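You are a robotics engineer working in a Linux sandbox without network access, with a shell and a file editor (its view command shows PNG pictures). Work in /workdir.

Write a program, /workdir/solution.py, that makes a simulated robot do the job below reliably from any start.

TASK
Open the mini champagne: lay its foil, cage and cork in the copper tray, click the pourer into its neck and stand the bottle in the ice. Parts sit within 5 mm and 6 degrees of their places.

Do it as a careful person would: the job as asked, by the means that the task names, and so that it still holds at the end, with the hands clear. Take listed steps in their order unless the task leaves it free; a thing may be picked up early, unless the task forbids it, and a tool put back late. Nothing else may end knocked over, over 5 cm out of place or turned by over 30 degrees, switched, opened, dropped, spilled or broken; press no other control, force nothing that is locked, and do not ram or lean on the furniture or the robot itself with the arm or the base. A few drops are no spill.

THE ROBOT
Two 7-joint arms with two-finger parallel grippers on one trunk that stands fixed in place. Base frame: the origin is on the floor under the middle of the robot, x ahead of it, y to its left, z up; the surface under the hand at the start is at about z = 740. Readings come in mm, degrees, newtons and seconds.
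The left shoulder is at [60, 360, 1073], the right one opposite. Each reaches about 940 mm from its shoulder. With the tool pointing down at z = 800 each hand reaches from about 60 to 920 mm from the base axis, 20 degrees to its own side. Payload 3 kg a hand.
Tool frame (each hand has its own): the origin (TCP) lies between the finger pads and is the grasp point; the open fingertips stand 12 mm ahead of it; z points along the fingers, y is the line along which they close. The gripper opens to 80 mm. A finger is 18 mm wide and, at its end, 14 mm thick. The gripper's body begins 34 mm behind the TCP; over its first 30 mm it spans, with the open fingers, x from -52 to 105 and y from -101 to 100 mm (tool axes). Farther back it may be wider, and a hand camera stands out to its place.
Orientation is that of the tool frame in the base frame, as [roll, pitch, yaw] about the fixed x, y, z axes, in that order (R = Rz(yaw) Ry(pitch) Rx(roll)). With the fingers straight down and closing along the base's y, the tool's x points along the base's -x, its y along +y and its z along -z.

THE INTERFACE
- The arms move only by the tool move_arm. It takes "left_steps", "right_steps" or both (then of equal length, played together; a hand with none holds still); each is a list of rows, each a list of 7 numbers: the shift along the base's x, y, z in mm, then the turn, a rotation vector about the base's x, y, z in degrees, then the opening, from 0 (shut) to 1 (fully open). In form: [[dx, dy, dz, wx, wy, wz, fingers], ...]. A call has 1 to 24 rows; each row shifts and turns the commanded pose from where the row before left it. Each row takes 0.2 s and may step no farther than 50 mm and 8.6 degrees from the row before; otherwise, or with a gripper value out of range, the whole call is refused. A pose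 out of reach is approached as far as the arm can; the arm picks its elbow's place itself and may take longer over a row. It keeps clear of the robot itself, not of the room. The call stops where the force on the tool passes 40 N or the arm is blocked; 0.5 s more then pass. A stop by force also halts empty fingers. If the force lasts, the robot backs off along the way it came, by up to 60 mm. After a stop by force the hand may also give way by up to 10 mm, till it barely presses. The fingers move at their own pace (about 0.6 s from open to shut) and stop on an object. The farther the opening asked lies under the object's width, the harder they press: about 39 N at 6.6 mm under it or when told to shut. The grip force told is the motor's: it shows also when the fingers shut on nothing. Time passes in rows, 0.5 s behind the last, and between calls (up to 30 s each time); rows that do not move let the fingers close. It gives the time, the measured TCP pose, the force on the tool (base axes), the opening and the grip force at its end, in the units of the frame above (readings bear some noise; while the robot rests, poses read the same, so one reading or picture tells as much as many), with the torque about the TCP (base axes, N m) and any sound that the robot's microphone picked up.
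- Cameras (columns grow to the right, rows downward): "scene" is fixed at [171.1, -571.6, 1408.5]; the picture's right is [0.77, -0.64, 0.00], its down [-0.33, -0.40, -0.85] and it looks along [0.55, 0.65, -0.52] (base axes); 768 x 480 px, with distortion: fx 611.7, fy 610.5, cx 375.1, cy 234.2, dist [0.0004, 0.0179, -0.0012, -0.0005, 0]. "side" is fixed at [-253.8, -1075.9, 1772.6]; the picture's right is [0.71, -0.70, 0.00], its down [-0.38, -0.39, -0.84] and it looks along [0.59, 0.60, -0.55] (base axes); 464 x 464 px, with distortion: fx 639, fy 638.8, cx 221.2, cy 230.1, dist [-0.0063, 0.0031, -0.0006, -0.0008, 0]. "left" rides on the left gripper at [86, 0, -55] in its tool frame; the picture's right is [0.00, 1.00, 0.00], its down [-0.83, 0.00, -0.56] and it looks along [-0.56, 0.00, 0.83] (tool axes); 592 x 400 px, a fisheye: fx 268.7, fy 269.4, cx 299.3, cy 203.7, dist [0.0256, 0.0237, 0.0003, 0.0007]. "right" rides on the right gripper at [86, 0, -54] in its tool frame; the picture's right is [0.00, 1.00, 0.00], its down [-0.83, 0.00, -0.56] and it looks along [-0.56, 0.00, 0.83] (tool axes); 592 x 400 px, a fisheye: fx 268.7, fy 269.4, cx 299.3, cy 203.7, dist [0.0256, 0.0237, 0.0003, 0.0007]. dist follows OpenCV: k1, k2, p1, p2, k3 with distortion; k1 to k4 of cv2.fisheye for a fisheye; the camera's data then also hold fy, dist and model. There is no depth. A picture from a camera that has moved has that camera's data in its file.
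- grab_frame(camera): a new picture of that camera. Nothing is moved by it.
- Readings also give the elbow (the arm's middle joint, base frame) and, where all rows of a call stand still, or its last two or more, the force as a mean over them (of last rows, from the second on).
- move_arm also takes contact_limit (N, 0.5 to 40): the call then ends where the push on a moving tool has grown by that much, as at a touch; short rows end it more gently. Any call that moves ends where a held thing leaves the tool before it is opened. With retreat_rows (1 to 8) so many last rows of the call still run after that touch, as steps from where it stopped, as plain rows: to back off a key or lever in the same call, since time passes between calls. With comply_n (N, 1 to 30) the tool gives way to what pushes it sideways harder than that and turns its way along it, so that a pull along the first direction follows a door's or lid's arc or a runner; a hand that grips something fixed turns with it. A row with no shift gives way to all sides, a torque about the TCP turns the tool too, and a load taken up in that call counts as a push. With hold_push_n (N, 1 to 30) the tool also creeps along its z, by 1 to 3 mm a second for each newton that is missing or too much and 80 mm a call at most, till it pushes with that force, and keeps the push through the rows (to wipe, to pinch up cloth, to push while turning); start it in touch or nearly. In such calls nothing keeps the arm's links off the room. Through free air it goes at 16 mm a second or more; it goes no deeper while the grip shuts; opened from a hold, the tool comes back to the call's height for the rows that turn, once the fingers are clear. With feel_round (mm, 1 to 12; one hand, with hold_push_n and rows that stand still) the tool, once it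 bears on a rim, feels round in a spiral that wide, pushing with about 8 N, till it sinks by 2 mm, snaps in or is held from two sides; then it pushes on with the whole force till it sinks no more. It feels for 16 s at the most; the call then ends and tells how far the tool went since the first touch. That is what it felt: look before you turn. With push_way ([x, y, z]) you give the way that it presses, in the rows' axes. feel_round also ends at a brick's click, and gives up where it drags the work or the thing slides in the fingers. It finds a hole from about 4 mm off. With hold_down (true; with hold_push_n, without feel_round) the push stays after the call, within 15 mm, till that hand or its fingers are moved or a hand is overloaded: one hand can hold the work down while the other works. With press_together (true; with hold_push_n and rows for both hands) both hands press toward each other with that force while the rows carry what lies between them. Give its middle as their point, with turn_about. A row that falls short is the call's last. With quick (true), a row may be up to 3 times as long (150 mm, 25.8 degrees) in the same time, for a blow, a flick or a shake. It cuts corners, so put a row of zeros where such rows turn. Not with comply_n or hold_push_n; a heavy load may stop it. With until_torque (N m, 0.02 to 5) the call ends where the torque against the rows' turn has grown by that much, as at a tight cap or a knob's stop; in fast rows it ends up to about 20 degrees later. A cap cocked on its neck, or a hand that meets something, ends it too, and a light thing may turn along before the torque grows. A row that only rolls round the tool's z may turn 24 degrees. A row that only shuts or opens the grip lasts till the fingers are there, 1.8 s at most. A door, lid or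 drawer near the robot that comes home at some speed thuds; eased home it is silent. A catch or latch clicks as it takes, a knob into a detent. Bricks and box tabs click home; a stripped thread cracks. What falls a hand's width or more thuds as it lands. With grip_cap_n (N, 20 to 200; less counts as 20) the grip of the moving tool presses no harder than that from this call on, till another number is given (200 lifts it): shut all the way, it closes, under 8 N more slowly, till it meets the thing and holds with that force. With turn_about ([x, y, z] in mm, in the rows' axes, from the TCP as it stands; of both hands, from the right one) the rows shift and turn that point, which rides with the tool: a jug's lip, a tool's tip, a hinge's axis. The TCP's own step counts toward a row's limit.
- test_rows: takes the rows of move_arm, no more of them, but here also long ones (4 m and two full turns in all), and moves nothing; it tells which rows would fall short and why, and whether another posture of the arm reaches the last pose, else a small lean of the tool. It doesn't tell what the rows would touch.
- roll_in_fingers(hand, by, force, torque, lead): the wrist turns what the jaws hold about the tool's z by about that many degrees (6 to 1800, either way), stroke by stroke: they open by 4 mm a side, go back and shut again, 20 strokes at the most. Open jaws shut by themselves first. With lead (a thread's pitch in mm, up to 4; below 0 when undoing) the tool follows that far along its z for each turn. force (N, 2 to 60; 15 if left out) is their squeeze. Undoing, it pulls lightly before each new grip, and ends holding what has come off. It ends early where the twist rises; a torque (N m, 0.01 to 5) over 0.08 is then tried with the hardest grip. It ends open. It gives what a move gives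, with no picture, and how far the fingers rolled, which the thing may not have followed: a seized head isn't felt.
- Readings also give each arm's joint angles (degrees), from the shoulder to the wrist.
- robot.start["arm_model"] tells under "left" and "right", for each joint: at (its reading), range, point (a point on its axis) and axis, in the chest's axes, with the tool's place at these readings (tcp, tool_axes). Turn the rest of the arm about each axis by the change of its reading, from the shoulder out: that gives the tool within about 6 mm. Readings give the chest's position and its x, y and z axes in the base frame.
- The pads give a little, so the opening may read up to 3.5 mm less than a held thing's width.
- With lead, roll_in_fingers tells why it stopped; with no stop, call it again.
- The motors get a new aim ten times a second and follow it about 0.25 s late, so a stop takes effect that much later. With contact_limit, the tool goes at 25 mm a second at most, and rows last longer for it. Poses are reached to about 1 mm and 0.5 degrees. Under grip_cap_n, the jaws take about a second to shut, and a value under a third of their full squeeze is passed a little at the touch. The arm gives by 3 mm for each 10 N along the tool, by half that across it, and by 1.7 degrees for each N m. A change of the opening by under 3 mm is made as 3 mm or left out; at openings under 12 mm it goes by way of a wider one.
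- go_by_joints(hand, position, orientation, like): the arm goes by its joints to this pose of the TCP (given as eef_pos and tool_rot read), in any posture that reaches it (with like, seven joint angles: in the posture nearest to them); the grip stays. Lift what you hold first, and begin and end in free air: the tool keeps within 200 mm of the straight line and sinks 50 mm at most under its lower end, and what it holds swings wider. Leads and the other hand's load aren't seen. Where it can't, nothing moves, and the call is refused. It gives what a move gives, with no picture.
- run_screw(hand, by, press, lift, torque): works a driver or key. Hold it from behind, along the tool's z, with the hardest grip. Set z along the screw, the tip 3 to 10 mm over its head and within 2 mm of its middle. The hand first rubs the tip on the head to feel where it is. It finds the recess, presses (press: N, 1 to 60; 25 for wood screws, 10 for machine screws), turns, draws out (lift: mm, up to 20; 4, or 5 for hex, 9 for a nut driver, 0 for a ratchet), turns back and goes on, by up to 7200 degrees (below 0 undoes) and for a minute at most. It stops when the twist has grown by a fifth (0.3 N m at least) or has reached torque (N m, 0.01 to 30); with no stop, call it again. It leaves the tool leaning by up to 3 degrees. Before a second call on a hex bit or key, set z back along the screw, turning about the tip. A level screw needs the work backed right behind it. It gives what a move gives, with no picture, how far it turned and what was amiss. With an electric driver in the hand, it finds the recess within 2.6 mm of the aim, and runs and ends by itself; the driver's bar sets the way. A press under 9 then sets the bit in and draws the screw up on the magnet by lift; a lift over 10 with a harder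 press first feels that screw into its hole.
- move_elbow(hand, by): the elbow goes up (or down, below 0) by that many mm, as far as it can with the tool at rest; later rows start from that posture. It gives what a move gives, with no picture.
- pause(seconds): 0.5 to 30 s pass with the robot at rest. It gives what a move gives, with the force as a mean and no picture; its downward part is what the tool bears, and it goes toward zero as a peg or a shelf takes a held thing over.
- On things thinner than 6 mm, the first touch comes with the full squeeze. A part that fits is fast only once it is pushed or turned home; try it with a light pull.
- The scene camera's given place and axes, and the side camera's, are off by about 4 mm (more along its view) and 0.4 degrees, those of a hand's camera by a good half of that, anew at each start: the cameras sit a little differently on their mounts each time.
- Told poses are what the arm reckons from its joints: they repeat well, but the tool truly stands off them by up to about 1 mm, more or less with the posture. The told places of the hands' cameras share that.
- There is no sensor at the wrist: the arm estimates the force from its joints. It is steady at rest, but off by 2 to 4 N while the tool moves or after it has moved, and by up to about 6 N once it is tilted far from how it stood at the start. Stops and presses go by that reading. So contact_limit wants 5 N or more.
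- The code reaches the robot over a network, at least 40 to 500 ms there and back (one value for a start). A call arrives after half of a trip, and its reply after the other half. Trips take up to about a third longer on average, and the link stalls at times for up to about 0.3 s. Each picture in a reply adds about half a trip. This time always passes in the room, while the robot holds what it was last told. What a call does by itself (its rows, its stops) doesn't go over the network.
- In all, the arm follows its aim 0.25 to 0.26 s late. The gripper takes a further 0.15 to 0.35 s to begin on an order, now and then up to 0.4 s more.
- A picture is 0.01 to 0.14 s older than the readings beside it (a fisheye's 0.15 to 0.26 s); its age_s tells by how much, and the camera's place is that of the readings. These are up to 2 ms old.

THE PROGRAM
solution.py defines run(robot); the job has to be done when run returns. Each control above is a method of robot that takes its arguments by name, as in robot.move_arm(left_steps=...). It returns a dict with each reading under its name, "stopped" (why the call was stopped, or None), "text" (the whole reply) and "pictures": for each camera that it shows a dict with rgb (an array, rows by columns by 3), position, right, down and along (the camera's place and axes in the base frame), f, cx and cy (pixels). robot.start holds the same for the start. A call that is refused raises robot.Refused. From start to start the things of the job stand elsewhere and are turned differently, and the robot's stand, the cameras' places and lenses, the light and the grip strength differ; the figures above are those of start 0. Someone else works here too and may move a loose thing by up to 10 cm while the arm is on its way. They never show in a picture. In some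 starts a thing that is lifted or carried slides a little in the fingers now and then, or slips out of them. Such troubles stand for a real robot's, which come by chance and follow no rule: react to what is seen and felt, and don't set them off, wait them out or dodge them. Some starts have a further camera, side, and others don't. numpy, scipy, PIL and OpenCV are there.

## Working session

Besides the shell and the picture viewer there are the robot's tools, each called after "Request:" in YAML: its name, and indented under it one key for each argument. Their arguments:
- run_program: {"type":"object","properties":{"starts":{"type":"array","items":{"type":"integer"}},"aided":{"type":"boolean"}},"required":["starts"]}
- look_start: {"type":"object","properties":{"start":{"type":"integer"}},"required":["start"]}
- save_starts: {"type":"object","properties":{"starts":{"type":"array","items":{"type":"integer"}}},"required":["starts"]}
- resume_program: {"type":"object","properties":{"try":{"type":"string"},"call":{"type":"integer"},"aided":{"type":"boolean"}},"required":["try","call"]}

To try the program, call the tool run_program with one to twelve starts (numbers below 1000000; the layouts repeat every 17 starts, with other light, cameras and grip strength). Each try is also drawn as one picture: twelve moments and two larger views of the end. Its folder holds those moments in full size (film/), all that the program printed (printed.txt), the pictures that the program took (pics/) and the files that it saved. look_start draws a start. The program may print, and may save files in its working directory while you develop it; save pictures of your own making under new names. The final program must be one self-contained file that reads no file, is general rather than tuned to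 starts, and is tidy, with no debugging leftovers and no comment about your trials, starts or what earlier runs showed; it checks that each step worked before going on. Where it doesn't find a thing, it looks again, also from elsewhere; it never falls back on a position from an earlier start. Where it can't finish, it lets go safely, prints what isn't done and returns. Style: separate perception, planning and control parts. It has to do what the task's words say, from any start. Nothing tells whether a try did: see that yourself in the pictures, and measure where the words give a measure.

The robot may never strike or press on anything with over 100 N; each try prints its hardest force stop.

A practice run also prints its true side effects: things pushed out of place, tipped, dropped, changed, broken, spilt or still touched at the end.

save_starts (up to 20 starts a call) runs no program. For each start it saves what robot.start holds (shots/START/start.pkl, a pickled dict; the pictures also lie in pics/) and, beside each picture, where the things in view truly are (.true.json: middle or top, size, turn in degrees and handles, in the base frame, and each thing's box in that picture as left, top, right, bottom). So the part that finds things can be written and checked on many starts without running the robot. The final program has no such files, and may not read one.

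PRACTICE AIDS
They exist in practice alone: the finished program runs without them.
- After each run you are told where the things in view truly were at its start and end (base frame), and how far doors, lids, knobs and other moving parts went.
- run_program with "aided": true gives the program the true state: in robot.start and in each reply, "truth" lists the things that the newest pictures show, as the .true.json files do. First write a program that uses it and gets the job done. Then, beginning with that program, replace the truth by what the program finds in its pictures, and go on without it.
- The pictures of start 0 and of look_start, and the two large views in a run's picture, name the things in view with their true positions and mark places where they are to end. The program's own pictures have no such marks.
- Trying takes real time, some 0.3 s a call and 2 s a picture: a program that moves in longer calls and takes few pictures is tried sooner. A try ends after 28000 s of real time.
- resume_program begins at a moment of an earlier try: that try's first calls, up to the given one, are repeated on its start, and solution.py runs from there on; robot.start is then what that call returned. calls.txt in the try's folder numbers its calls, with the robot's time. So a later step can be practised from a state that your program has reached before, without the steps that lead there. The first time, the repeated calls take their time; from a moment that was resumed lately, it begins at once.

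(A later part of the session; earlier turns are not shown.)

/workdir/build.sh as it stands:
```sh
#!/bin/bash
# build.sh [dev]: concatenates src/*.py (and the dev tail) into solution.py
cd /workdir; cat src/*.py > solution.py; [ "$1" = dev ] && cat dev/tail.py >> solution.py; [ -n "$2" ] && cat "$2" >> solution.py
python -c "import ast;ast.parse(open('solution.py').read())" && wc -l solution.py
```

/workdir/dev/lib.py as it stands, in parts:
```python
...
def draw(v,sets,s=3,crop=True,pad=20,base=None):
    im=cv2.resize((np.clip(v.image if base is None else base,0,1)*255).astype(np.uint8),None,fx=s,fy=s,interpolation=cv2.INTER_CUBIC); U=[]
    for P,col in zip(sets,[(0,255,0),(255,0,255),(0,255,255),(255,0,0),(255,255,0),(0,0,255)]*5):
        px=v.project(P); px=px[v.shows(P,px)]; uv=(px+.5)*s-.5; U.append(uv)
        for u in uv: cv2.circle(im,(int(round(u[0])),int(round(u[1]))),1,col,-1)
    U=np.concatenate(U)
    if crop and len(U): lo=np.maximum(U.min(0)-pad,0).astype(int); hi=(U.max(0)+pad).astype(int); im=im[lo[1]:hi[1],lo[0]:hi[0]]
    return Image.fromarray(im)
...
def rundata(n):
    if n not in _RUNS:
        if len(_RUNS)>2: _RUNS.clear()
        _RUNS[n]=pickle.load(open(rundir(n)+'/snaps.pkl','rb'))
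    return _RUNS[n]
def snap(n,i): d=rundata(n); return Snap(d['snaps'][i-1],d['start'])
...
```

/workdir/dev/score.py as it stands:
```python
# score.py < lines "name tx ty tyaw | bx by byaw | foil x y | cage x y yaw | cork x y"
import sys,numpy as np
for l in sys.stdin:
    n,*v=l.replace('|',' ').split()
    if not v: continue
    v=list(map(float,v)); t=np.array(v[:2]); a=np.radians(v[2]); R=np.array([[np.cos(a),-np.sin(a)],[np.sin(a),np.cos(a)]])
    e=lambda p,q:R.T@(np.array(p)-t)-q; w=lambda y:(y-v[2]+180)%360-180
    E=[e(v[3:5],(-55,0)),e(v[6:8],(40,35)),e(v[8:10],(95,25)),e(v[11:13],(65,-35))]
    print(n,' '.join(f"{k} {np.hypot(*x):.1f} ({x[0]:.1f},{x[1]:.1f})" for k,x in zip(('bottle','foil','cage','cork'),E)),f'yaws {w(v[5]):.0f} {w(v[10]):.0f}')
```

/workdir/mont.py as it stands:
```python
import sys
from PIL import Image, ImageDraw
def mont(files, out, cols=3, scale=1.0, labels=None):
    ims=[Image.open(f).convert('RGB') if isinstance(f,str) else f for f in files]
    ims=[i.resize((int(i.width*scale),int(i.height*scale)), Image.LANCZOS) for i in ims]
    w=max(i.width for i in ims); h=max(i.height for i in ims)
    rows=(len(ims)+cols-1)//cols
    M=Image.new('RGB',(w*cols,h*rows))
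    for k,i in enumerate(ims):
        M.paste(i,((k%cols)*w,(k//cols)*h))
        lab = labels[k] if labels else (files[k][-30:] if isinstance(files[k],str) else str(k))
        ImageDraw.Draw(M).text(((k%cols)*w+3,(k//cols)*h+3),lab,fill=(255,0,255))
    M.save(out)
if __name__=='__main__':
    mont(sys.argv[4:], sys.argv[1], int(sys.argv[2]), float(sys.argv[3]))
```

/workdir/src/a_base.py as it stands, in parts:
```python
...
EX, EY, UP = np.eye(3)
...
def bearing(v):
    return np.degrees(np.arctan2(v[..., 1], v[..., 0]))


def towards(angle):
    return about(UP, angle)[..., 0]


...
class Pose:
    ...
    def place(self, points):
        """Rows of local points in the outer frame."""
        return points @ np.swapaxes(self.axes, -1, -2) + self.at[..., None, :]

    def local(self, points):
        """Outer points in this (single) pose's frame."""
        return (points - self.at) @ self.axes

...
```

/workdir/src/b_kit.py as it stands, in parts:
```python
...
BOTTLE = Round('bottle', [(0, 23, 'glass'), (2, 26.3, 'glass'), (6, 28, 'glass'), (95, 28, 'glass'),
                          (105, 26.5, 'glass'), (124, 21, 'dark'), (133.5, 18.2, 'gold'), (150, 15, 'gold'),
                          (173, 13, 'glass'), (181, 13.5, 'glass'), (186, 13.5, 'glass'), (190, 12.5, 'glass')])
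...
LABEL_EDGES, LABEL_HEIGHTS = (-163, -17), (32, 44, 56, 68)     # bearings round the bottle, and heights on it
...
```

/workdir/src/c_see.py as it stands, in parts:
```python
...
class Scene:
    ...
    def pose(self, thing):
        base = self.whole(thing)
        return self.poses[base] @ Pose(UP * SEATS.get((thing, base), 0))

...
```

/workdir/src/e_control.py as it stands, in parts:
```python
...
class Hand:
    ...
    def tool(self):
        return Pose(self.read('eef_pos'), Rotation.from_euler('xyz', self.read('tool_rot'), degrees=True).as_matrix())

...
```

Request:
run_program:
  starts: [247,241,249,236,237,251]
  aided: true

```text
start 247: the program ran to its end; ended at 611 s after 293 calls; force stops 0; side effects: none; picture: runs/099_start247/film.png
truly, at the start (base frame, mm): chiller tray middle [798.0, -129.0, 788.0], turned -9.0 degrees; mini champagne bottle middle [761.0, 172.0, 835.0], turned -91.0 degrees; gold foil middle [761.0, 172.0, 932.0], turned -91.0 degrees; copper pourer middle [635.0, 10.0, 777.0], turned -90.0 degrees
truly, at the end (base frame, mm): chiller tray middle [757.0, -144.0, 788.0], turned -31.0 degrees; mini champagne bottle middle [711.0, -115.0, 851.0], turned -33.0 degrees; gold foil middle [811.0, -135.0, 765.0], turned -110.0 degrees; wire cage middle [852.0, -171.0, 761.0], turned -29.0 degrees; small cork middle [796.0, -207.0, 761.0], turned -106.0 degrees; copper pourer middle [711.0, -115.0, 962.0], turned -3.0 degrees
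The job is done.
calls 292 pictures 43 cpu 116s time 610s
rss 390
SCORE foil 1.7/z765/t0 cage 0.9/z761/t0 cork 1.4/z761/t180 bottle 1.3/z851/t0 yaws 2 -2 pourer z962

start 241: the program ran to its end; ended at 493 s after 235 calls; force stops 0; side effects: none; picture: runs/099_start241/film.png
truly, at the start (base frame, mm): chiller tray middle [751.0, -59.0, 788.0], turned -176.0 degrees; mini champagne bottle middle [621.0, 134.0, 835.0], turned -165.0 degrees; gold foil middle [621.0, 134.0, 932.0], turned -165.0 degrees; copper pourer middle [585.0, -40.0, 777.0], turned -90.0 degrees
truly, at the end (base frame, mm): chiller tray middle [751.0, -59.0, 788.0], turned -176.0 degrees; mini champagne bottle middle [806.0, -52.0, 851.0], turned -174.0 degrees; gold foil middle [714.0, -97.0, 765.0], turned 169.0 degrees; wire cage middle [659.0, -91.0, 761.0], turned -172.0 degrees; small cork middle [684.0, -28.0, 761.0], turned 74.0 degrees; copper pourer middle [806.0, -52.0, 962.0], turned -92.0 degrees
The job is done.
calls 234 pictures 37 cpu 97s time 492s
rss 375
SCORE foil 0.5/z765/t0 cage 1.1/z761/t0 cork 0.7/z761/t180 bottle 3.2/z851/t0 yaws 4 2 pourer z962

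start 249: the program ran to its end; ended at 564 s after 259 calls; force stops 0; side effects: none; picture: runs/099_start249/film.png
truly, at the start (base frame, mm): chiller tray middle [766.0, -71.0, 788.0], turned -95.0 degrees; mini champagne bottle middle [669.0, 194.0, 835.0], turned -52.0 degrees; gold foil middle [669.0, 194.0, 932.0], turned -52.0 degrees; copper pourer middle [585.0, -40.0, 777.0], turned -90.0 degrees
truly, at the end (base frame, mm): chiller tray middle [766.0, -71.0, 788.0], turned -95.0 degrees; mini champagne bottle middle [771.0, -16.0, 851.0], turned -99.0 degrees; gold foil middle [798.0, -113.0, 765.0], turned -134.0 degrees; wire cage middle [783.0, -167.0, 761.0], turned -96.0 degrees; small cork middle [724.0, -133.0, 761.0], turned -171.0 degrees; copper pourer middle [771.0, -16.0, 962.0], turned -119.0 degrees
The job is done.
calls 258 pictures 37 cpu 92s time 563s
rss 374
SCORE foil 1.1/z765/t0 cage 0.9/z761/t0 cork 1.5/z761/t180 bottle 0.3/z851/t0 yaws -1 -4 pourer z962

start 236: the program ran to its end; ended at 466 s after 224 calls; force stops 0; side effects: none; picture: runs/099_start236/film.png
truly, at the start (base frame, mm): chiller tray middle [795.0, -60.0, 788.0], turned 107.0 degrees; mini champagne bottle middle [686.0, 188.0, 835.0], turned -129.0 degrees; gold foil middle [686.0, 188.0, 932.0], turned -129.0 degrees; copper pourer middle [585.0, -40.0, 777.0], turned -90.0 degrees
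truly, at the end (base frame, mm): chiller tray middle [795.0, -60.0, 788.0], turned 107.0 degrees; mini champagne bottle middle [813.0, -112.0, 851.0], turned 105.0 degrees; gold foil middle [750.0, -32.0, 765.0], turned -18.0 degrees; copper pourer middle [813.0, -112.0, 962.0], turned 158.0 degrees
The job is done.
calls 223 pictures 33 cpu 85s time 466s
rss 373
SCORE foil 0.2/z765/t0 cage 0.9/z761/t0 cork 2.2/z761/t180 bottle 2.0/z851/t0 yaws 0 -2 pourer z962

start 237: the program ran to its end; ended at 525 s after 241 calls; force stops 0; side effects: none; picture: runs/099_start237/film.png
truly, at the start (base frame, mm): chiller tray middle [772.0, -69.0, 788.0], turned 58.0 degrees; mini champagne bottle middle [771.0, 153.0, 835.0], turned 82.0 degrees; gold foil middle [771.0, 153.0, 932.0], turned 82.0 degrees; copper pourer middle [585.0, -40.0, 777.0], turned -90.0 degrees
truly, at the end (base frame, mm): chiller tray middle [730.0, -83.0, 788.0], turned 57.0 degrees; mini champagne bottle middle [700.0, -129.0, 851.0], turned 57.0 degrees; gold foil middle [722.0, -29.0, 765.0], turned 7.0 degrees; wire cage middle [761.0, 14.0, 761.0], turned 58.0 degrees; small cork middle [795.0, -44.0, 761.0], turned -156.0 degrees; copper pourer middle [700.0, -129.0, 962.0], turned -98.0 degrees
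The job is done.
calls 240 pictures 36 cpu 120s time 525s
rss 384
SCORE foil 1.5/z765/t0 cage 3.7/z761/t0 cork 3.6/z761/t180 bottle 0.1/z851/t0 yaws 1 0 pourer z962

start 251: the program ran to its end; ended at 495 s after 245 calls; force stops 0; side effects: none; picture: runs/099_start251/film.png
truly, at the start (base frame, mm): chiller tray middle [821.0, -152.0, 788.0], turned 88.0 degrees; mini champagne bottle middle [774.0, 129.0, 835.0], turned -166.0 degrees; gold foil middle [774.0, 129.0, 932.0], turned -166.0 degrees; copper pourer middle [685.0, -90.0, 777.0], turned -90.0 degrees
truly, at the end (base frame, mm): chiller tray middle [803.0, -189.0, 788.0], turned 89.0 degrees; mini champagne bottle middle [804.0, -245.0, 851.0], turned 90.0 degrees; gold foil middle [769.0, -147.0, 765.0], turned -170.0 degrees; wire cage middle [779.0, -94.0, 761.0], turned 90.0 degrees; small cork middle [839.0, -124.0, 761.0], turned 0.0 degrees; copper pourer middle [804.0, -245.0, 962.0], turned 172.0 degrees
The job is done.
calls 244 pictures 38 cpu 112s time 495s
rss 383
SCORE foil 1.4/z765/t0 cage 0.8/z761/t0 cork 0.6/z761/t180 bottle 2.2/z851/t0 yaws 1 1 pourer z962
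```

```bash
cd /workdir; for s in 247 241 249 236 237 251; do echo "== $s"; awk '/approach bottle/{n=NR} {l[NR]=$0} END{for(i=n-6;i<=NR;i++) print l[i]}' runs/099_start$s/log.txt | awk '/YAW/{y=$2" rel "$4; next} /^  #.* r /{printf "%s %s %s%s | %s\n",$1,$4,($0~/contact_limit/?"feel":""),($0~/grip_cap/?"grip":""),y; y=""; next} /confirm bottle/{sub(/.*ERR/,"ERR"); print} /lower|approach/{print}' | head -22 | tr '\n' ';' | sed 's/  */ /g'; echo; done
```

```text
== 247
#262 24 | ;#263 17 | -82.0 rel 28.1;ERR [ 0.8 -0.2 -0.9] yaw 0.9 tilt 0.6/0 (0.3s); approach bottle cost 0.8 pick [635.8 148.5 905.1] h-111 t-52 l0 anchor tray (2.0s);#266 1 | -82.0 rel 29.2;#267 15 feel | -82.0 rel 29.1;#268 1 grip | -82.0 rel 29.0;#269 1 grip | -82.0 rel 29.1;#270 11 | -82.0 rel 29.1;#271 11 | -33.0 rel 27.6;#274 4 | -33.0 rel 27.6;#277 4 | -33.0 rel 27.6;#278 17 feel | -33.0 rel 27.7;#279 24 feel | -33.0 rel 27.2;#280 7 feel | -33.0 rel 27.6;#281 5 feel | -33.0 rel 27.6; lower 3.6 (0.0s);#282 1 | -33.0 rel 27.6;#283 6 | -33.0 rel 27.6;ERR [0.2 0.1 0.4] yaw 2.4 tilt 0.4/0 (0.1s);#286 24 | -33.0 rel -64.6;#287 5 | -33.0 rel -72.9;
== 241
#205 24 | ;#206 8 | -164.0 rel -78.7;ERR [ 0.3 -0.9 -0.4] yaw -1.4 tilt 0.3/0 (0.4s); approach bottle cost 0.7 pick [579.3 129.5 905.6] h-85 t-60 l-0 anchor tray (2.0s);#209 14 feel | -164.0 rel -78.8;#210 1 grip | -164.0 rel -78.7;#211 1 grip | -164.0 rel -78.7;#212 11 | -164.0 rel -78.8;#213 12 | -174.0 rel -78.6;#216 4 | -174.0 rel -78.7;#219 4 | -174.0 rel -78.5;#220 1 | -174.0 rel -78.6;#221 1 | -174.0 rel -78.6;#222 17 feel | -174.0 rel -78.6;#223 24 feel | -174.0 rel -78.6;#224 6 feel | -174.0 rel -78.6; lower -1.0 (0.0s);#225 1 | -174.0 rel -78.5;#226 6 | -174.0 rel -78.6;ERR [-0.4 -0.8 0.3] yaw -1.4 tilt 0.4/0 (0.1s);#229 1 | -174.0 rel -78.6;#230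 J | -174.0 rel -174.0;
== 249
#221 24 | ;#222 15 | -60.0 rel -10.0;ERR [ 1.7 -0.5 -0.8] yaw -0.1 tilt 0.3/0 (0.4s); approach bottle cost 0.6 pick [580.7 129.9 905.2] h-50 t-60 l-0 anchor tray (2.1s);#225 1 | -60.0 rel -10.0;#226 15 feel | -60.0 rel -9.6;#227 1 grip | -60.0 rel -9.6;#228 1 grip | -60.0 rel -9.6;#229 11 | -60.0 rel -9.6;#230 10 | -99.0 rel -13.5;#233 4 | -99.0 rel -13.5;#236 4 | -99.0 rel -13.6;#237 4 | -99.0 rel -13.3;#240 4 | -99.0 rel -13.3;#241 4 | -99.0 rel -13.6;#244 4 | -99.0 rel -13.6;#245 1 | -99.0 rel -13.0;#246 17 feel | -99.0 rel -13.0;#247 24 feel | -99.0 rel -13.6;#248 6 feel | -99.0 rel -13.1;#249 5 feel | -99.0 rel -13.1; lower 4.1 (0.0s);
== 236
#194 J | ;#195 6 | -135.0 rel -100.1;ERR [-0.1 -0.3 -0.2] yaw -0.2 tilt 0.4/0 (0.3s); approach bottle cost 2.1 pick [579.7 129.2 905.8] h-35 t-52 l-0 anchor tray (2.5s);#198 1 | -135.0 rel -99.7;#199 1 | -135.0 rel -99.7;#200 15 feel | -135.0 rel -100.2;#201 1 grip | -135.0 rel -100.1;#202 1 grip | -135.0 rel -100.1;#203 11 | -135.0 rel -100.2;#204 20 | 106.0 rel -100.7;#207 4 | 105.0 rel -101.8;#210 4 | 104.0 rel -103.0;#211 1 | 104.0 rel -103.0;#212 17 feel | 105.0 rel -102.3;#213 24 feel | 105.0 rel -102.4;#214 10 feel | 105.0 rel -102.3; lower 10.6 (0.0s);#215 1 | 105.0 rel -102.4;#216 6 | 105.0 rel -102.4;ERR [-0.5 1.8 0.4] yaw 2.3 tilt 0.4/0 (0.1s);#219 24 | 105.0 rel 149.2;
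== 237
#213 24 | ;#214 4 | 96.0 rel -80.2;ERR [-0.7 1.3 -0.3] yaw 0.2 tilt 0.1/0 (0.3s); approach bottle cost 0.7 pick [591.3 120.4 905.7] h176 t-53 l0 anchor tray (2.5s);#217 1 | 96.0 rel -80.3;#218 14 feel | 96.0 rel -79.9;#219 1 grip | 96.0 rel -79.8;#220 1 grip | 96.0 rel -79.8;#221 11 | 96.0 rel -79.8;#222 11 | 58.0 rel -79.4;#225 4 | 58.0 rel -79.3;#228 4 | 58.0 rel -79.4;#229 17 feel | 58.0 rel -79.4;#230 24 feel | 58.0 rel -79.4;#231 5 feel | 57.0 rel -79.9; lower 0.6 (0.0s);#232 1 | 57.0 rel -79.9;#233 6 | 57.0 rel -79.9;ERR [-1.2 1.7 0.4] yaw -0.1 tilt 0.4/0 (0.1s);#236 J | 57.0 rel 57.1;#237 3 | 57.0 rel 57.0;#240 12 | 57.0 rel 21.9;
== 251
#222 24 | ;#223 1 | -174.0 rel -119.0;ERR [-0.9 -1.4 -0.1] yaw -0.8 tilt 0.3/0 (0.3s); approach bottle cost 0.8 pick [668.2 61.9 905.9] h-55 t-52 l-0 anchor tray (1.7s);#226 14 feel | -174.0 rel -119.4;#227 1 grip | -174.0 rel -119.4;#228 1 grip | -174.0 rel -119.4;#229 11 | -174.0 rel -119.5;#230 17 | 90.0 rel -119.3;#233 17 feel | 90.0 rel -118.9;#234 24 feel | 90.0 rel -118.9;#235 6 feel | 90.0 rel -118.8; lower 1.0 (0.0s);#236 1 | 90.0 rel -118.8;#237 6 | 90.0 rel -118.8;ERR [-1.1 1. 0.2] yaw -1.2 tilt 0.3/0 (0.1s);#240 24 | 90.0 rel 133.6;#241 12 | 90.0 rel 90.1;#244 9 | 90.0 rel 55.1;
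```

```bash
cd /workdir/dev && export OMP_NUM_THREADS=1 OPENBLAS_NUM_THREADS=1 && cat mont.py | head -20; cat > z9.py <<'E'
from lib import *
ims=[]
for n in [(99,247),(99,241),(99,249),(99,236),(99,237),(99,251)]:
    S=rundata(n)['snaps']
    idx=[i for i,s in enumerate(S) if s['load'] and s['load'][0]=='bottle' and s['side']=='right']
    sn=snap(n,idx[0]+1); pose=sn.tool@sn.held
    P=pose.place(np.array([BOTTLE.radius*towards(a)+UP*h for a in LABEL_EDGES for h in LABEL_HEIGHTS]))
    print(n,pose.local(sn.view.eye), bearing(pose.local(sn.view.eye)))
    ims.append(draw(sn.view,[P],s=1,crop=False))
W=Image.new('RGB',(592*3,800))
for i,im in enumerate(ims): W.paste(im,(592*(i%3),400*(i//3)))
W.save('/tmp/held.png')
E
python z9.py; sed -n 422,470p ../src/c_see.py
```

```text
(99, 247) [ -6.1    3.57 272.6 ] 149.6911978247237
(99, 241) [  5.81   3.78 268.56] 33.06014291037019
(99, 249) [  7.03   1.51 265.4 ] 12.130603879523953
(99, 236) [  3.84  -8.5  269.55] -65.66383678333447
(99, 237) [ -0.23  -7.15 264.63] -91.81668303206126
(99, 251) [  6.32  -5.01 275.5 ] -38.40321081726816
    """For each pose: how many of the points lie on a thin grey line that runs `along`."""
    places = poses.place(points)
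    pixels = view.project(places)
    across = unit(view.project(poses.place(points + 0.5 * along)) - pixels)[..., ::-1] * (1, -1)
    red, _, blue = cv2.split(np.log(blurred(view.image, 0.7) + 0.05))
    cues = np.dstack([blue, -0.5 * blue, blue - red])       # lighter, darker or greyer than what is behind it
    on, left, right = (sampled(cues, pixels + side * across) for side in (0, -2.5, 2.5))
    ridge = np.maximum(on - np.maximum(left, right), 0).max(-1)
    return np.sum(np.tanh(ridge / 0.14) * view.shows(places, pixels), 1)


def ring_match(view, poses, radius, height):
    return wire_match(view, poses, radius * RING + height * UP, np.cross(UP, RING))


def best_twist(view, pose):
    """The turn about its axis at which a cage's legs match the view, and how many times better than near zero."""
    legs = CAGE_FOOT[0] * towards(CAGE_LEGS)[:, None] + np.outer(np.linspace(3, 29, 20), UP)
    twists = np.arange(-40.0, 40.1)
    matches = gaussian_filter1d(wire_match(view, pose @ Pose(axes=about(UP, twists)), legs.reshape(-1, 3), UP), 1)
    best = np.argmax(matches - 0.2 * np.abs(twists))
    return twists[best], matches[best] / (matches[np.abs(twists) <= 3].max() + 1e-6)


def held_cage_twist(pose, view):
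    """By how much a cage in the fingers is turned from this pose. Its two rings tell where its legs are."""
    if angle_between(unit(view.eye - CAGE.middle(pose)), pose.z) < 22:     # the cap hides the legs
        return 0.0
    ways = np.stack([unit(np.cross(pose.z, view.eye - pose.at)), pose.z])
    poses = pose.shifted(lattice(np.arange(-2, 2.1, 0.25), np.arange(-12, 5, 0.4)) @ ways)
    pose = poses[ring_match(view, poses, *CAGE_CROWN).argmax()]
    view, crown = view.behind([CAGE_CAP.moved(pose)]), Pose(CAGE_CROWN[1] * UP)
    poses = pose @ crown @ Pose(axes=turn(lattice(*[np.arange(-12, 12.1, 0.75)] * 2, [0]))) @ crown.inverse()
    return best_twist(view, poses[ring_match(view, poses, *CAGE_FOOT).argmax()])[0]


def standing_cage_twist(pose, view):
    """By how much a cage that has been let go is turned. Its wires are dim there, so only a plain case counts."""
    poses = pose.shifted(lattice(*[np.arange(-2.5, 2.6, 0.25)] * 2, [0]))
    below = view.behind([CAGE_CAP.moved(pose)])
    pose = poses[np.argmax(ring_match(view, poses, *CAGE_CROWN) + ring_match(below, poses, *CAGE_FOOT))]
    twist, gain = best_twist(below, pose)
    return twist if gain > 1.5 else 0.0


def held_pourer_slide(pose, view):
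    """How far the pourer in the fingers has slid along its axis from this pose; zero if the view does not tell."""
    appearance, guesses = appearance_of(POURER), pose.shifted(np.outer(np.arange(-30, 25, 1.5), pose.z))
    best = guesses[appearance.match(guesses, [view]).argmax()]cat: mont.py: No such file or directory
```

View /tmp/held.png

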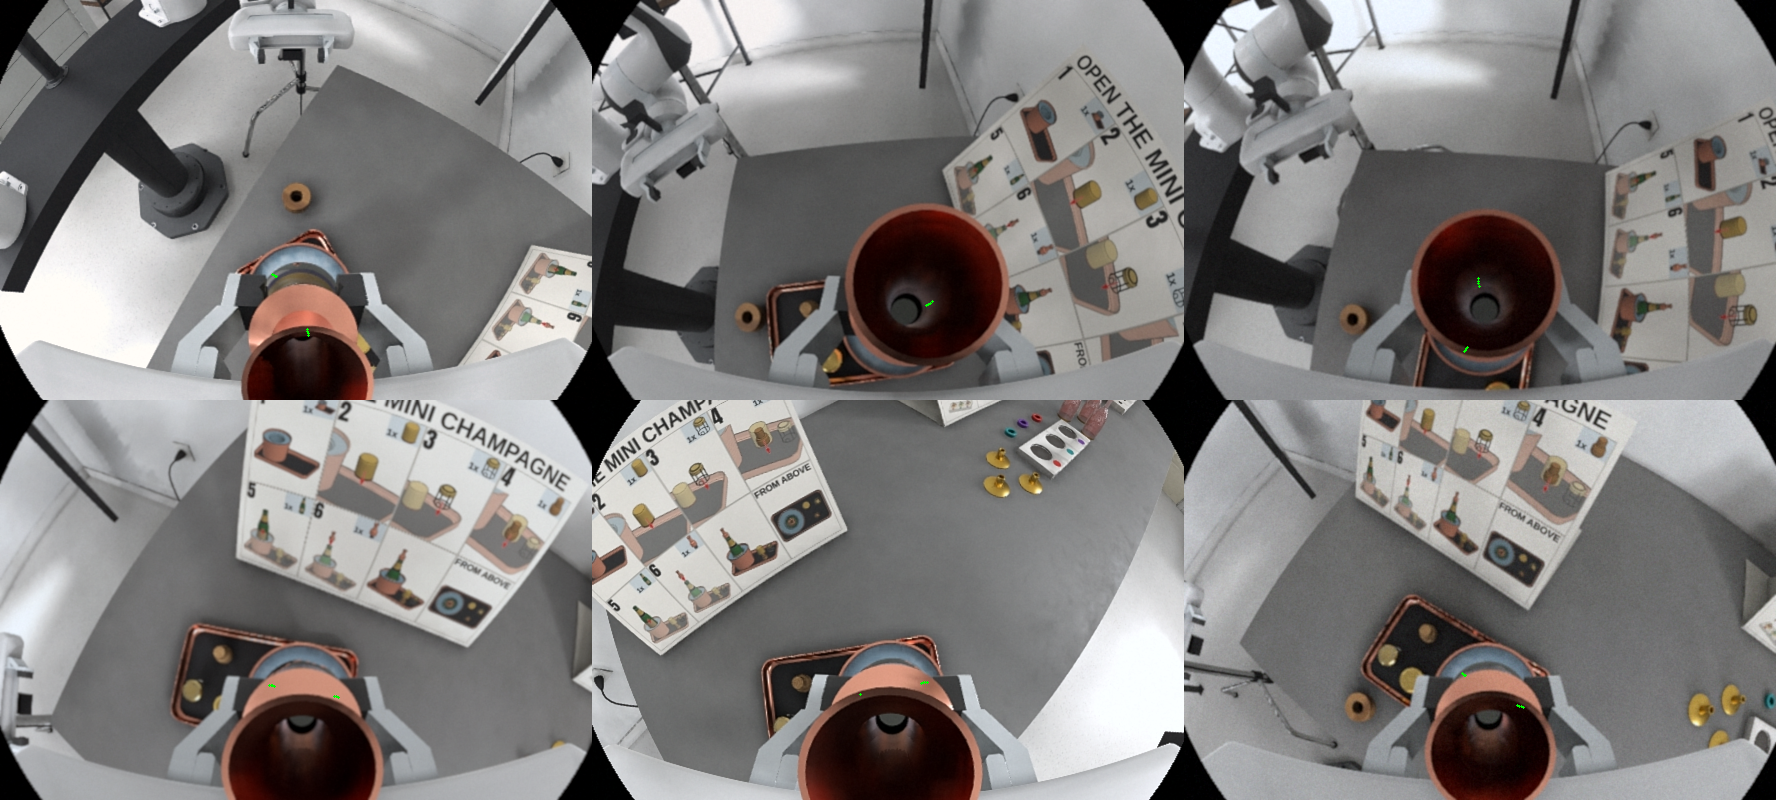

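```bash
cd /workdir && ./build.sh && md5sum solution.py dev/final_098.py
```

```text
2517 solution.py
b1d33c0e05f0049584ed4d389e4a8bb7  solution.py
b1d33c0e05f0049584ed4d389e4a8bb7  dev/final_098.py
```

Request:
run_program:
  starts: [254,255,256,257,258,259,260,261]

```text
start 254: the program ran to its end; ended at 569 s after 283 calls; force stops 0; side effects: none; picture: runs/100_start254/film.png
truly, at the start (base frame, mm): chiller tray middle [772.0, -69.0, 788.0], turned 58.0 degrees; mini champagne bottle middle [771.0, 153.0, 835.0], turned 82.0 degrees; gold foil middle [771.0, 153.0, 932.0], turned 82.0 degrees; copper pourer middle [585.0, -40.0, 777.0], turned -90.0 degrees
truly, at the end (base frame, mm): chiller tray middle [734.0, -87.0, 788.0], turned 79.0 degrees; mini champagne bottle middle [722.0, -142.0, 851.0], turned 78.0 degrees; gold foil middle [707.0, -40.0, 765.0], turned 17.0 degrees; wire cage middle [726.0, 11.0, 761.0], turned 80.0 degrees; small cork middle [780.0, -29.0, 761.0], turned 105.0 degrees; copper pourer middle [722.0, -142.0, 962.0], turned -62.0 degrees
The job is done.

start 255: the program ran to its end; ended at 530 s after 270 calls; force stops 0; side effects: none; picture: runs/100_start255/film.png
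truly, at the start (base frame, mm): chiller tray middle [744.0, -154.0, 788.0], turned -72.0 degrees; mini champagne bottle middle [650.0, 150.0, 835.0], turned 150.0 degrees; gold foil middle [650.0, 150.0, 932.0], turned 150.0 degrees; copper pourer middle [585.0, -40.0, 777.0], turned -90.0 degrees
truly, at the end (base frame, mm): chiller tray middle [744.0, -154.0, 788.0], turned -72.0 degrees; mini champagne bottle middle [728.0, -100.0, 851.0], turned -71.0 degrees; gold foil middle [789.0, -178.0, 765.0], turned 62.0 degrees; wire cage middle [798.0, -234.0, 761.0], turned -73.0 degrees; small cork middle [734.0, -226.0, 761.0], turned 174.0 degrees; copper pourer middle [728.0, -100.0, 962.0], turned 56.0 degrees
Trying again, since the right arm was stopped: stopped in row 8 (right hand): the held thing left the tool; the commanded pose is now the measured one.
The job is done.

start 256: the program ran to its end; ended at 612 s after 258 calls; force stops 0; side effects: none; picture: runs/100_start256/film.png
truly, at the start (base frame, mm): chiller tray middle [824.0, -166.0, 788.0], turned -68.0 degrees; mini champagne bottle middle [768.0, 147.0, 835.0], turned 167.0 degrees; gold foil middle [768.0, 147.0, 932.0], turned 167.0 degrees; copper pourer middle [635.0, -90.0, 777.0], turned -90.0 degrees
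truly, at the end (base frame, mm): chiller tray middle [824.0, -166.0, 788.0], turned -68.0 degrees; mini champagne bottle middle [805.0, -116.0, 851.0], turned 121.0 degrees; gold foil middle [871.0, -188.0, 765.0], turned 43.0 degrees; wire cage middle [882.0, -244.0, 761.0], turned -68.0 degrees; small cork middle [817.0, -240.0, 761.0], turned 29.0 degrees; copper pourer middle [805.0, -116.0, 962.0], turned -119.0 degrees
The job is done.

start 257: the program ran to its end; ended at 483 s after 227 calls; force stops 0; side effects: none; picture: runs/100_start257/film.png
truly, at the start (base frame, mm): chiller tray middle [766.0, -83.0, 788.0], turned -51.0 degrees; mini champagne bottle middle [604.0, 144.0, 835.0], turned 37.0 degrees; gold foil middle [604.0, 144.0, 932.0], turned 37.0 degrees; copper pourer middle [585.0, -40.0, 777.0], turned -90.0 degrees
truly, at the end (base frame, mm): chiller tray middle [766.0, -83.0, 788.0], turned -51.0 degrees; mini champagne bottle middle [732.0, -41.0, 851.0], turned -51.0 degrees; gold foil middle [819.0, -92.0, 765.0], turned -3.0 degrees; wire cage middle [845.0, -141.0, 761.0], turned -52.0 degrees; small cork middle [781.0, -156.0, 761.0], turned 86.0 degrees; copper pourer middle [732.0, -41.0, 962.0], turned 173.0 degrees
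The job is done.

start 258: the program ran to its end; ended at 454 s after 203 calls; force stops 0; side effects: none; picture: runs/100_start258/film.png
truly, at the start (base frame, mm): chiller tray middle [751.0, -59.0, 788.0], turned -176.0 degrees; mini champagne bottle middle [621.0, 134.0, 835.0], turned -165.0 degrees; gold foil middle [621.0, 134.0, 932.0], turned -165.0 degrees; copper pourer middle [585.0, -40.0, 777.0], turned -90.0 degrees
truly, at the end (base frame, mm): chiller tray middle [751.0, -59.0, 788.0], turned -176.0 degrees; mini champagne bottle middle [805.0, -55.0, 851.0], turned -174.0 degrees; gold foil middle [714.0, -96.0, 765.0], turned 170.0 degrees; wire cage middle [659.0, -91.0, 761.0], turned -173.0 degrees; small cork middle [685.0, -28.0, 761.0], turned -131.0 degrees; copper pourer middle [805.0, -55.0, 962.0], turned -84.0 degrees
The job is done.

start 259: the program ran to its end; ended at 657 s after 334 calls; force stops 0; side effects: none; picture: runs/100_start259/film.png
truly, at the start (base frame, mm): chiller tray middle [819.0, -111.0, 788.0], turned -56.0 degrees; mini champagne bottle middle [738.0, 188.0, 835.0], turned 162.0 degrees; gold foil middle [738.0, 188.0, 932.0], turned 162.0 degrees; copper pourer middle [635.0, 10.0, 777.0], turned -90.0 degrees
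truly, at the end (base frame, mm): chiller tray middle [781.0, -124.0, 788.0], turned -55.0 degrees; mini champagne bottle middle [749.0, -78.0, 851.0], turned -56.0 degrees; gold foil middle [832.0, -134.0, 765.0], turned 153.0 degrees; wire cage middle [858.0, -185.0, 761.0], turned -55.0 degrees; small cork middle [791.0, -196.0, 761.0], turned 3.0 degrees; copper pourer middle [749.0, -78.0, 962.0], turned 65.0 degrees
Trying again, since the bottle slid down in the fingers.
The job is done.

start 260: the program ran to its end; ended at 518 s after 224 calls; force stops 0; side effects: none; picture: runs/100_start260/film.png
truly, at the start (base frame, mm): chiller tray middle [584.0, -57.0, 788.0], turned -167.0 degrees; mini champagne bottle middle [317.0, -5.0, 835.0], turned 121.0 degrees; gold foil middle [317.0, -5.0, 932.0], turned 121.0 degrees; copper pourer middle [540.0, -215.0, 777.0], turned 0.0 degrees; bottle leaflet middle [560.0, 236.0, 873.0], turned -11.0 degrees
truly, at the end (base frame, mm): chiller tray middle [584.0, -57.0, 788.0], turned -167.0 degrees; mini champagne bottle middle [639.0, -47.0, 851.0], turned -167.0 degrees; gold foil middle [553.0, -101.0, 765.0], turned 119.0 degrees; wire cage middle [498.0, -100.0, 761.0], turned -166.0 degrees; small cork middle [513.0, -37.0, 761.0], turned -178.0 degrees; copper pourer middle [639.0, -47.0, 962.0], turned 94.0 degrees; bottle leaflet middle [560.0, 236.0, 873.0], turned -11.0 degrees
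Trying again, since the left arm has no clear way.
The job is done.

start 261: the program ran to its end; ended at 491 s after 224 calls; force stops 0; side effects: none; picture: runs/100_start261/film.png
truly, at the start (base frame, mm): chiller tray middle [784.0, -140.0, 788.0], turned -111.0 degrees; mini champagne bottle middle [729.0, 165.0, 835.0], turned -103.0 degrees; gold foil middle [729.0, 165.0, 932.0], turned -103.0 degrees; copper pourer middle [635.0, -90.0, 777.0], turned -90.0 degrees
truly, at the end (base frame, mm): chiller tray middle [784.0, -140.0, 788.0], turned -111.0 degrees; mini champagne bottle middle [802.0, -89.0, 851.0], turned -112.0 degrees; gold foil middle [801.0, -189.0, 765.0], turned -149.0 degrees; wire cage middle [773.0, -238.0, 761.0], turned -110.0 degrees; small cork middle [729.0, -189.0, 761.0], turned 22.0 degrees; copper pourer middle [802.0, -89.0, 962.0], turned -76.0 degrees
The job is done.
```

```bash
cd /workdir && python dev/score.py <<'E'
254 734 -87 79 722 -142 78 707 -40 726 11 80 780 -29
255 744 -154 -72 728 -100 -71 789 -178 798 -234 -73 734 -226
256 824 -166 -68 805 -116 121 871 -188 882 -244 -68 817 -240
257 766 -83 -51 732 -41 -51 819 -92 845 -141 -52 781 -156
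258 751 -59 -176 805 -55 -174 714 -96 659 -91 -173 685 -28
259 781 -124 -55 749 -78 -56 832 -134 858 -185 -55 791 -196
260 584 -57 -167 639 -47 -167 553 -101 498 -100 -166 513 -37
261 784 -140 -111 802 -89 -112 801 -189 773 -238 -110 729 -189
E
ls runs/100_start256/pics | grep png | tr '\n' ' '; tail -75 runs/100_start256/calls.txt | awk '{printf "%s:%s:%s ",$1,$2,substr($4,1,2)}'
```

```text
254 bottle 1.8 (-1.3,1.3) foil 1.1 (1.0,0.5) cage 1.6 (-0.3,1.6) cork 1.2 (0.7,0.9) yaws -1 1
255 bottle 2.0 (-1.3,1.5) foil 3.3 (-3.3,0.4) cage 2.8 (-2.2,1.6) cork 3.3 (0.4,3.2) yaws 1 -1
256 bottle 1.9 (1.5,1.1) foil 2.0 (-2.0,0.3) cage 1.1 (-1.0,-0.4) cork 1.3 (1.0,0.8) yaws -171 0
257 bottle 1.0 (1.0,0.0) foil 0.6 (0.3,0.5) cage 0.2 (-0.2,-0.1) cork 1.4 (1.2,0.7) yaws 0 -1
258 bottle 0.9 (0.9,-0.2) foil 0.8 (-0.5,-0.7) cage 1.1 (-1.0,0.5) cork 1.4 (-1.3,-0.5) yaws 2 3
259 bottle 1.0 (-1.0,0.2) foil 2.8 (-2.6,1.0) cage 3.2 (-0.9,3.1) cork 1.9 (-0.3,1.9) yaws -1 0
260 bottle 2.8 (-0.8,2.6) foil 0.9 (0.1,0.9) cage 2.9 (-1.5,-2.4) cork 0.6 (-0.3,-0.5) yaws 0 1
261 bottle 1.7 (0.9,-1.5) foil 1.6 (-0.3,-1.6) cage 0.5 (0.4,-0.1) cork 1.3 (0.5,1.2) yaws -1 1
000_left.png 000_right.png 000_scene.png 000_side.png 002_left.png 004_right.png 007_left.png 009_right.png 013_right.png 026_left.png 047_right.png 054_right.png 058_right.png 063_right.png 083_right.png 092_right.png 101_right.png 104_right.png 107_right.png 113_right.png 124_right.png 126_right.png 129_right.png 131_right.png 137_right.png 140_right.png 150_right.png 165_right.png 171_right.png 177_right.png 191_right.png 197_right.png 205_right.png 211_right.png 219_right.png 228_right.png 230_right.png 233_right.png 235_right.png 249_right.png 256_right.png 265_right.png 274_right.png 277_right.png 281_right.png 285_right.png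 294_right.png 298_right.png 184:431.2:mo 185:432.8:mo 186:433.9:mo 187:437.2:mo 188:440.3:mo 189:441.7:pa 190:442.1:gr 191:444.2:pa 192:444.6:gr 193:446.5:mo 194:447.9:pa 195:448.3:gr 196:450.4:pa 197:450.8:gr 198:452.9:mo 199:458.1:mo 200:461.0:mo 201:464.0:mo 202:465.5:mo 203:467.0:mo 204:468.6:mo 205:470.1:mo 206:471.7:mo 207:473.6:mo 208:476.7:mo 209:478.2:pa 210:478.6:gr 211:481.1:mo 212:484.7:mo 213:486.4:mo 214:491.2:mo 215:492.7:pa 216:493.1:gr 217:511.0:mo 218:529.5:mo 219:531.5:mo 220:534.0:mo 221:537.7:go 222:539.6:mo 223:541.1:pa 224:541.5:gr 225:543.2:mo 226:547.0:mo 227:549.0:mo 228:550.1:mo 229:553.3:mo 230:556.5:mo 231:557.9:pa 232:558.4:gr 233:560.4:mo 234:561.8:pa 235:562.3:gr 236:564.3:mo 237:566.0:mo 238:567.5:pa 239:567.9:gr 240:569.9:mo 241:571.7:mo 242:573.1:pa 243:573.5:gr 244:575.5:mo 245:579.9:mo 246:585.8:mo 247:588.7:mo 248:590.2:mo 249:592.4:mo 250:593.8:pa 251:594.2:gr 252:601.1:mo 253:603.4:mo 254:604.9:pa 255:605.3:gr 256:608.0:mo 257:610.5:go 258:611.7:mo 
```

View /workdir/runs/100_start256/film.png

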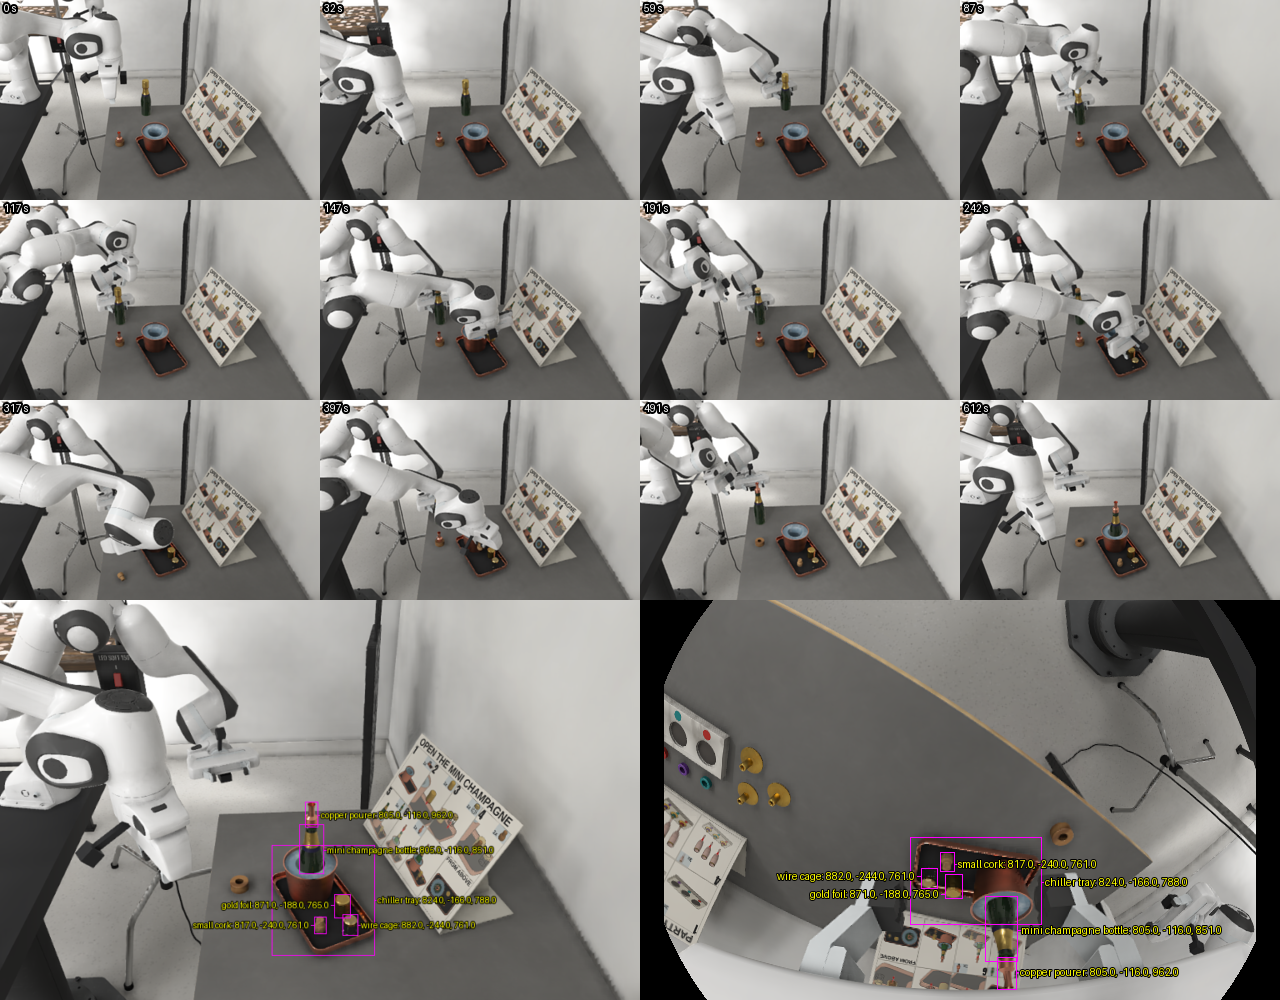

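```bash
cd /workdir && ./build.sh dev
```

```text
2624 solution.py
```

Request:
run_program:
  starts: [256]
  aided: true

```text
start 256: the program ran to its end; ended at 578 s after 240 calls; force stops 0; side effects: none; picture: runs/101_start256/film.png
truly, at the start (base frame, mm): chiller tray middle [824.0, -166.0, 788.0], turned -68.0 degrees; mini champagne bottle middle [768.0, 147.0, 835.0], turned 167.0 degrees; gold foil middle [768.0, 147.0, 932.0], turned 167.0 degrees; copper pourer middle [635.0, -90.0, 777.0], turned -90.0 degrees
truly, at the end (base frame, mm): chiller tray middle [824.0, -166.0, 788.0], turned -68.0 degrees; mini champagne bottle middle [803.0, -116.0, 851.0], turned 122.0 degrees; gold foil middle [872.0, -191.0, 765.0], turned 45.0 degrees; wire cage middle [884.0, -244.0, 761.0], turned -69.0 degrees; small cork middle [817.0, -240.0, 761.0], turned 8.0 degrees; copper pourer middle [803.0, -116.0, 962.0], turned -116.0 degrees
The job is done.
calls 239 pictures 37 cpu 102s time 577s
rss 374
SCORE foil 1.2/z765/t0 cage 1.4/z761/t0 cork 1.3/z761/t180 bottle 1.1/z851/t0 yaws -1 -170 pourer z962
```

```bash
cd /workdir && ./build.sh && grep -n "approach\|picture 3[0-7]\|raised" runs/101_start256/log.txt | tail -22 | cut -c1-200; awk '/picture 31/,/approach bottle cost/' runs/101_start256/log.txt | cut -c1-180 | tail -22; grep -n "class Goal" -A12 src/d_plan.py
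```

```text
2517 solution.py
24:    approach bottle cost 1.8 pick [767.2 148.7 823.4] h117 t-90 l-0 anchor None (2.3s)
56:    approach foil cost 1.5 pick [629.7  77.  942.3] h36 t-15 l-0 anchor tray (6.8s)
100:    approach cage cost 1.6 pick [628.6  77.9 944.4] h-14 t-15 l-0 anchor tray (5.6s)
140:    approach cork cost 3.8 pick [624.3  75.4 945. ] h26 t45 l-0 anchor None (19.5s)
169:    approach cork cost 3.0 pick [ 660.6 -347.   757.7] h121 t29 l-0 anchor None (7.3s)
192:    approach cork cost 0.4 pick [ 659.5 -347.8  772. ] h22 t15 l-0 anchor tray (1.8s)
219:    approach pourer cost 0.3 pick [635.4 -89.3 781. ] h-60 t0 l0 anchor bottle (1.7s)
260:  #196 picture 30 right
264:    approach raised NoWay('there is no way to take the bottle') (16.5s)
269:    approach raised NoWay('there is no way to take the bottle') (16.9s)
279:  #204 picture 31 right
281:    approach bottle cost 0.6 pick [629.9  78.5 905.6] h-77 t-60 l-0 anchor tray (1.4s)
292:  #212 picture 32 right
294:  #215 picture 33 right
297:  #219 picture 34 right
300:  #223 picture 35 right
310:  #232 picture 36 right
316:  #236 picture 37 right
  #204 picture 31 right
    confirm bottle True [629.9  77.7 739.6] y152.8 z[0. 0. 1.] ERR [ 0.9  0.2 -0.4] yaw -2.2 tilt 0.3/0 (0.3s)
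    approach bottle cost 0.6 pick [629.9  78.5 905.6] h-77 t-60 l-0 anchor tray (1.4s)
311:class Goal:
312-    """The poses at which a thing may be put, in the frame of the thing `anchor` (or of the robot)."""
313-    places: Pose
314-    costs: np.ndarray   # for each place, and for each of SPINS by which the thing is turned off it
315-    rise: float         # from how far above it the thing is lowered
316-    anchor: object = None
317-    leans: tuple = ()   # ways in which it may be let go leaning: angles across and along the closing line
318-
319-
320-@dataclass
321-class Transfer:
322-    """How a thing is taken for the way to a goal."""
323-    load: Load
```

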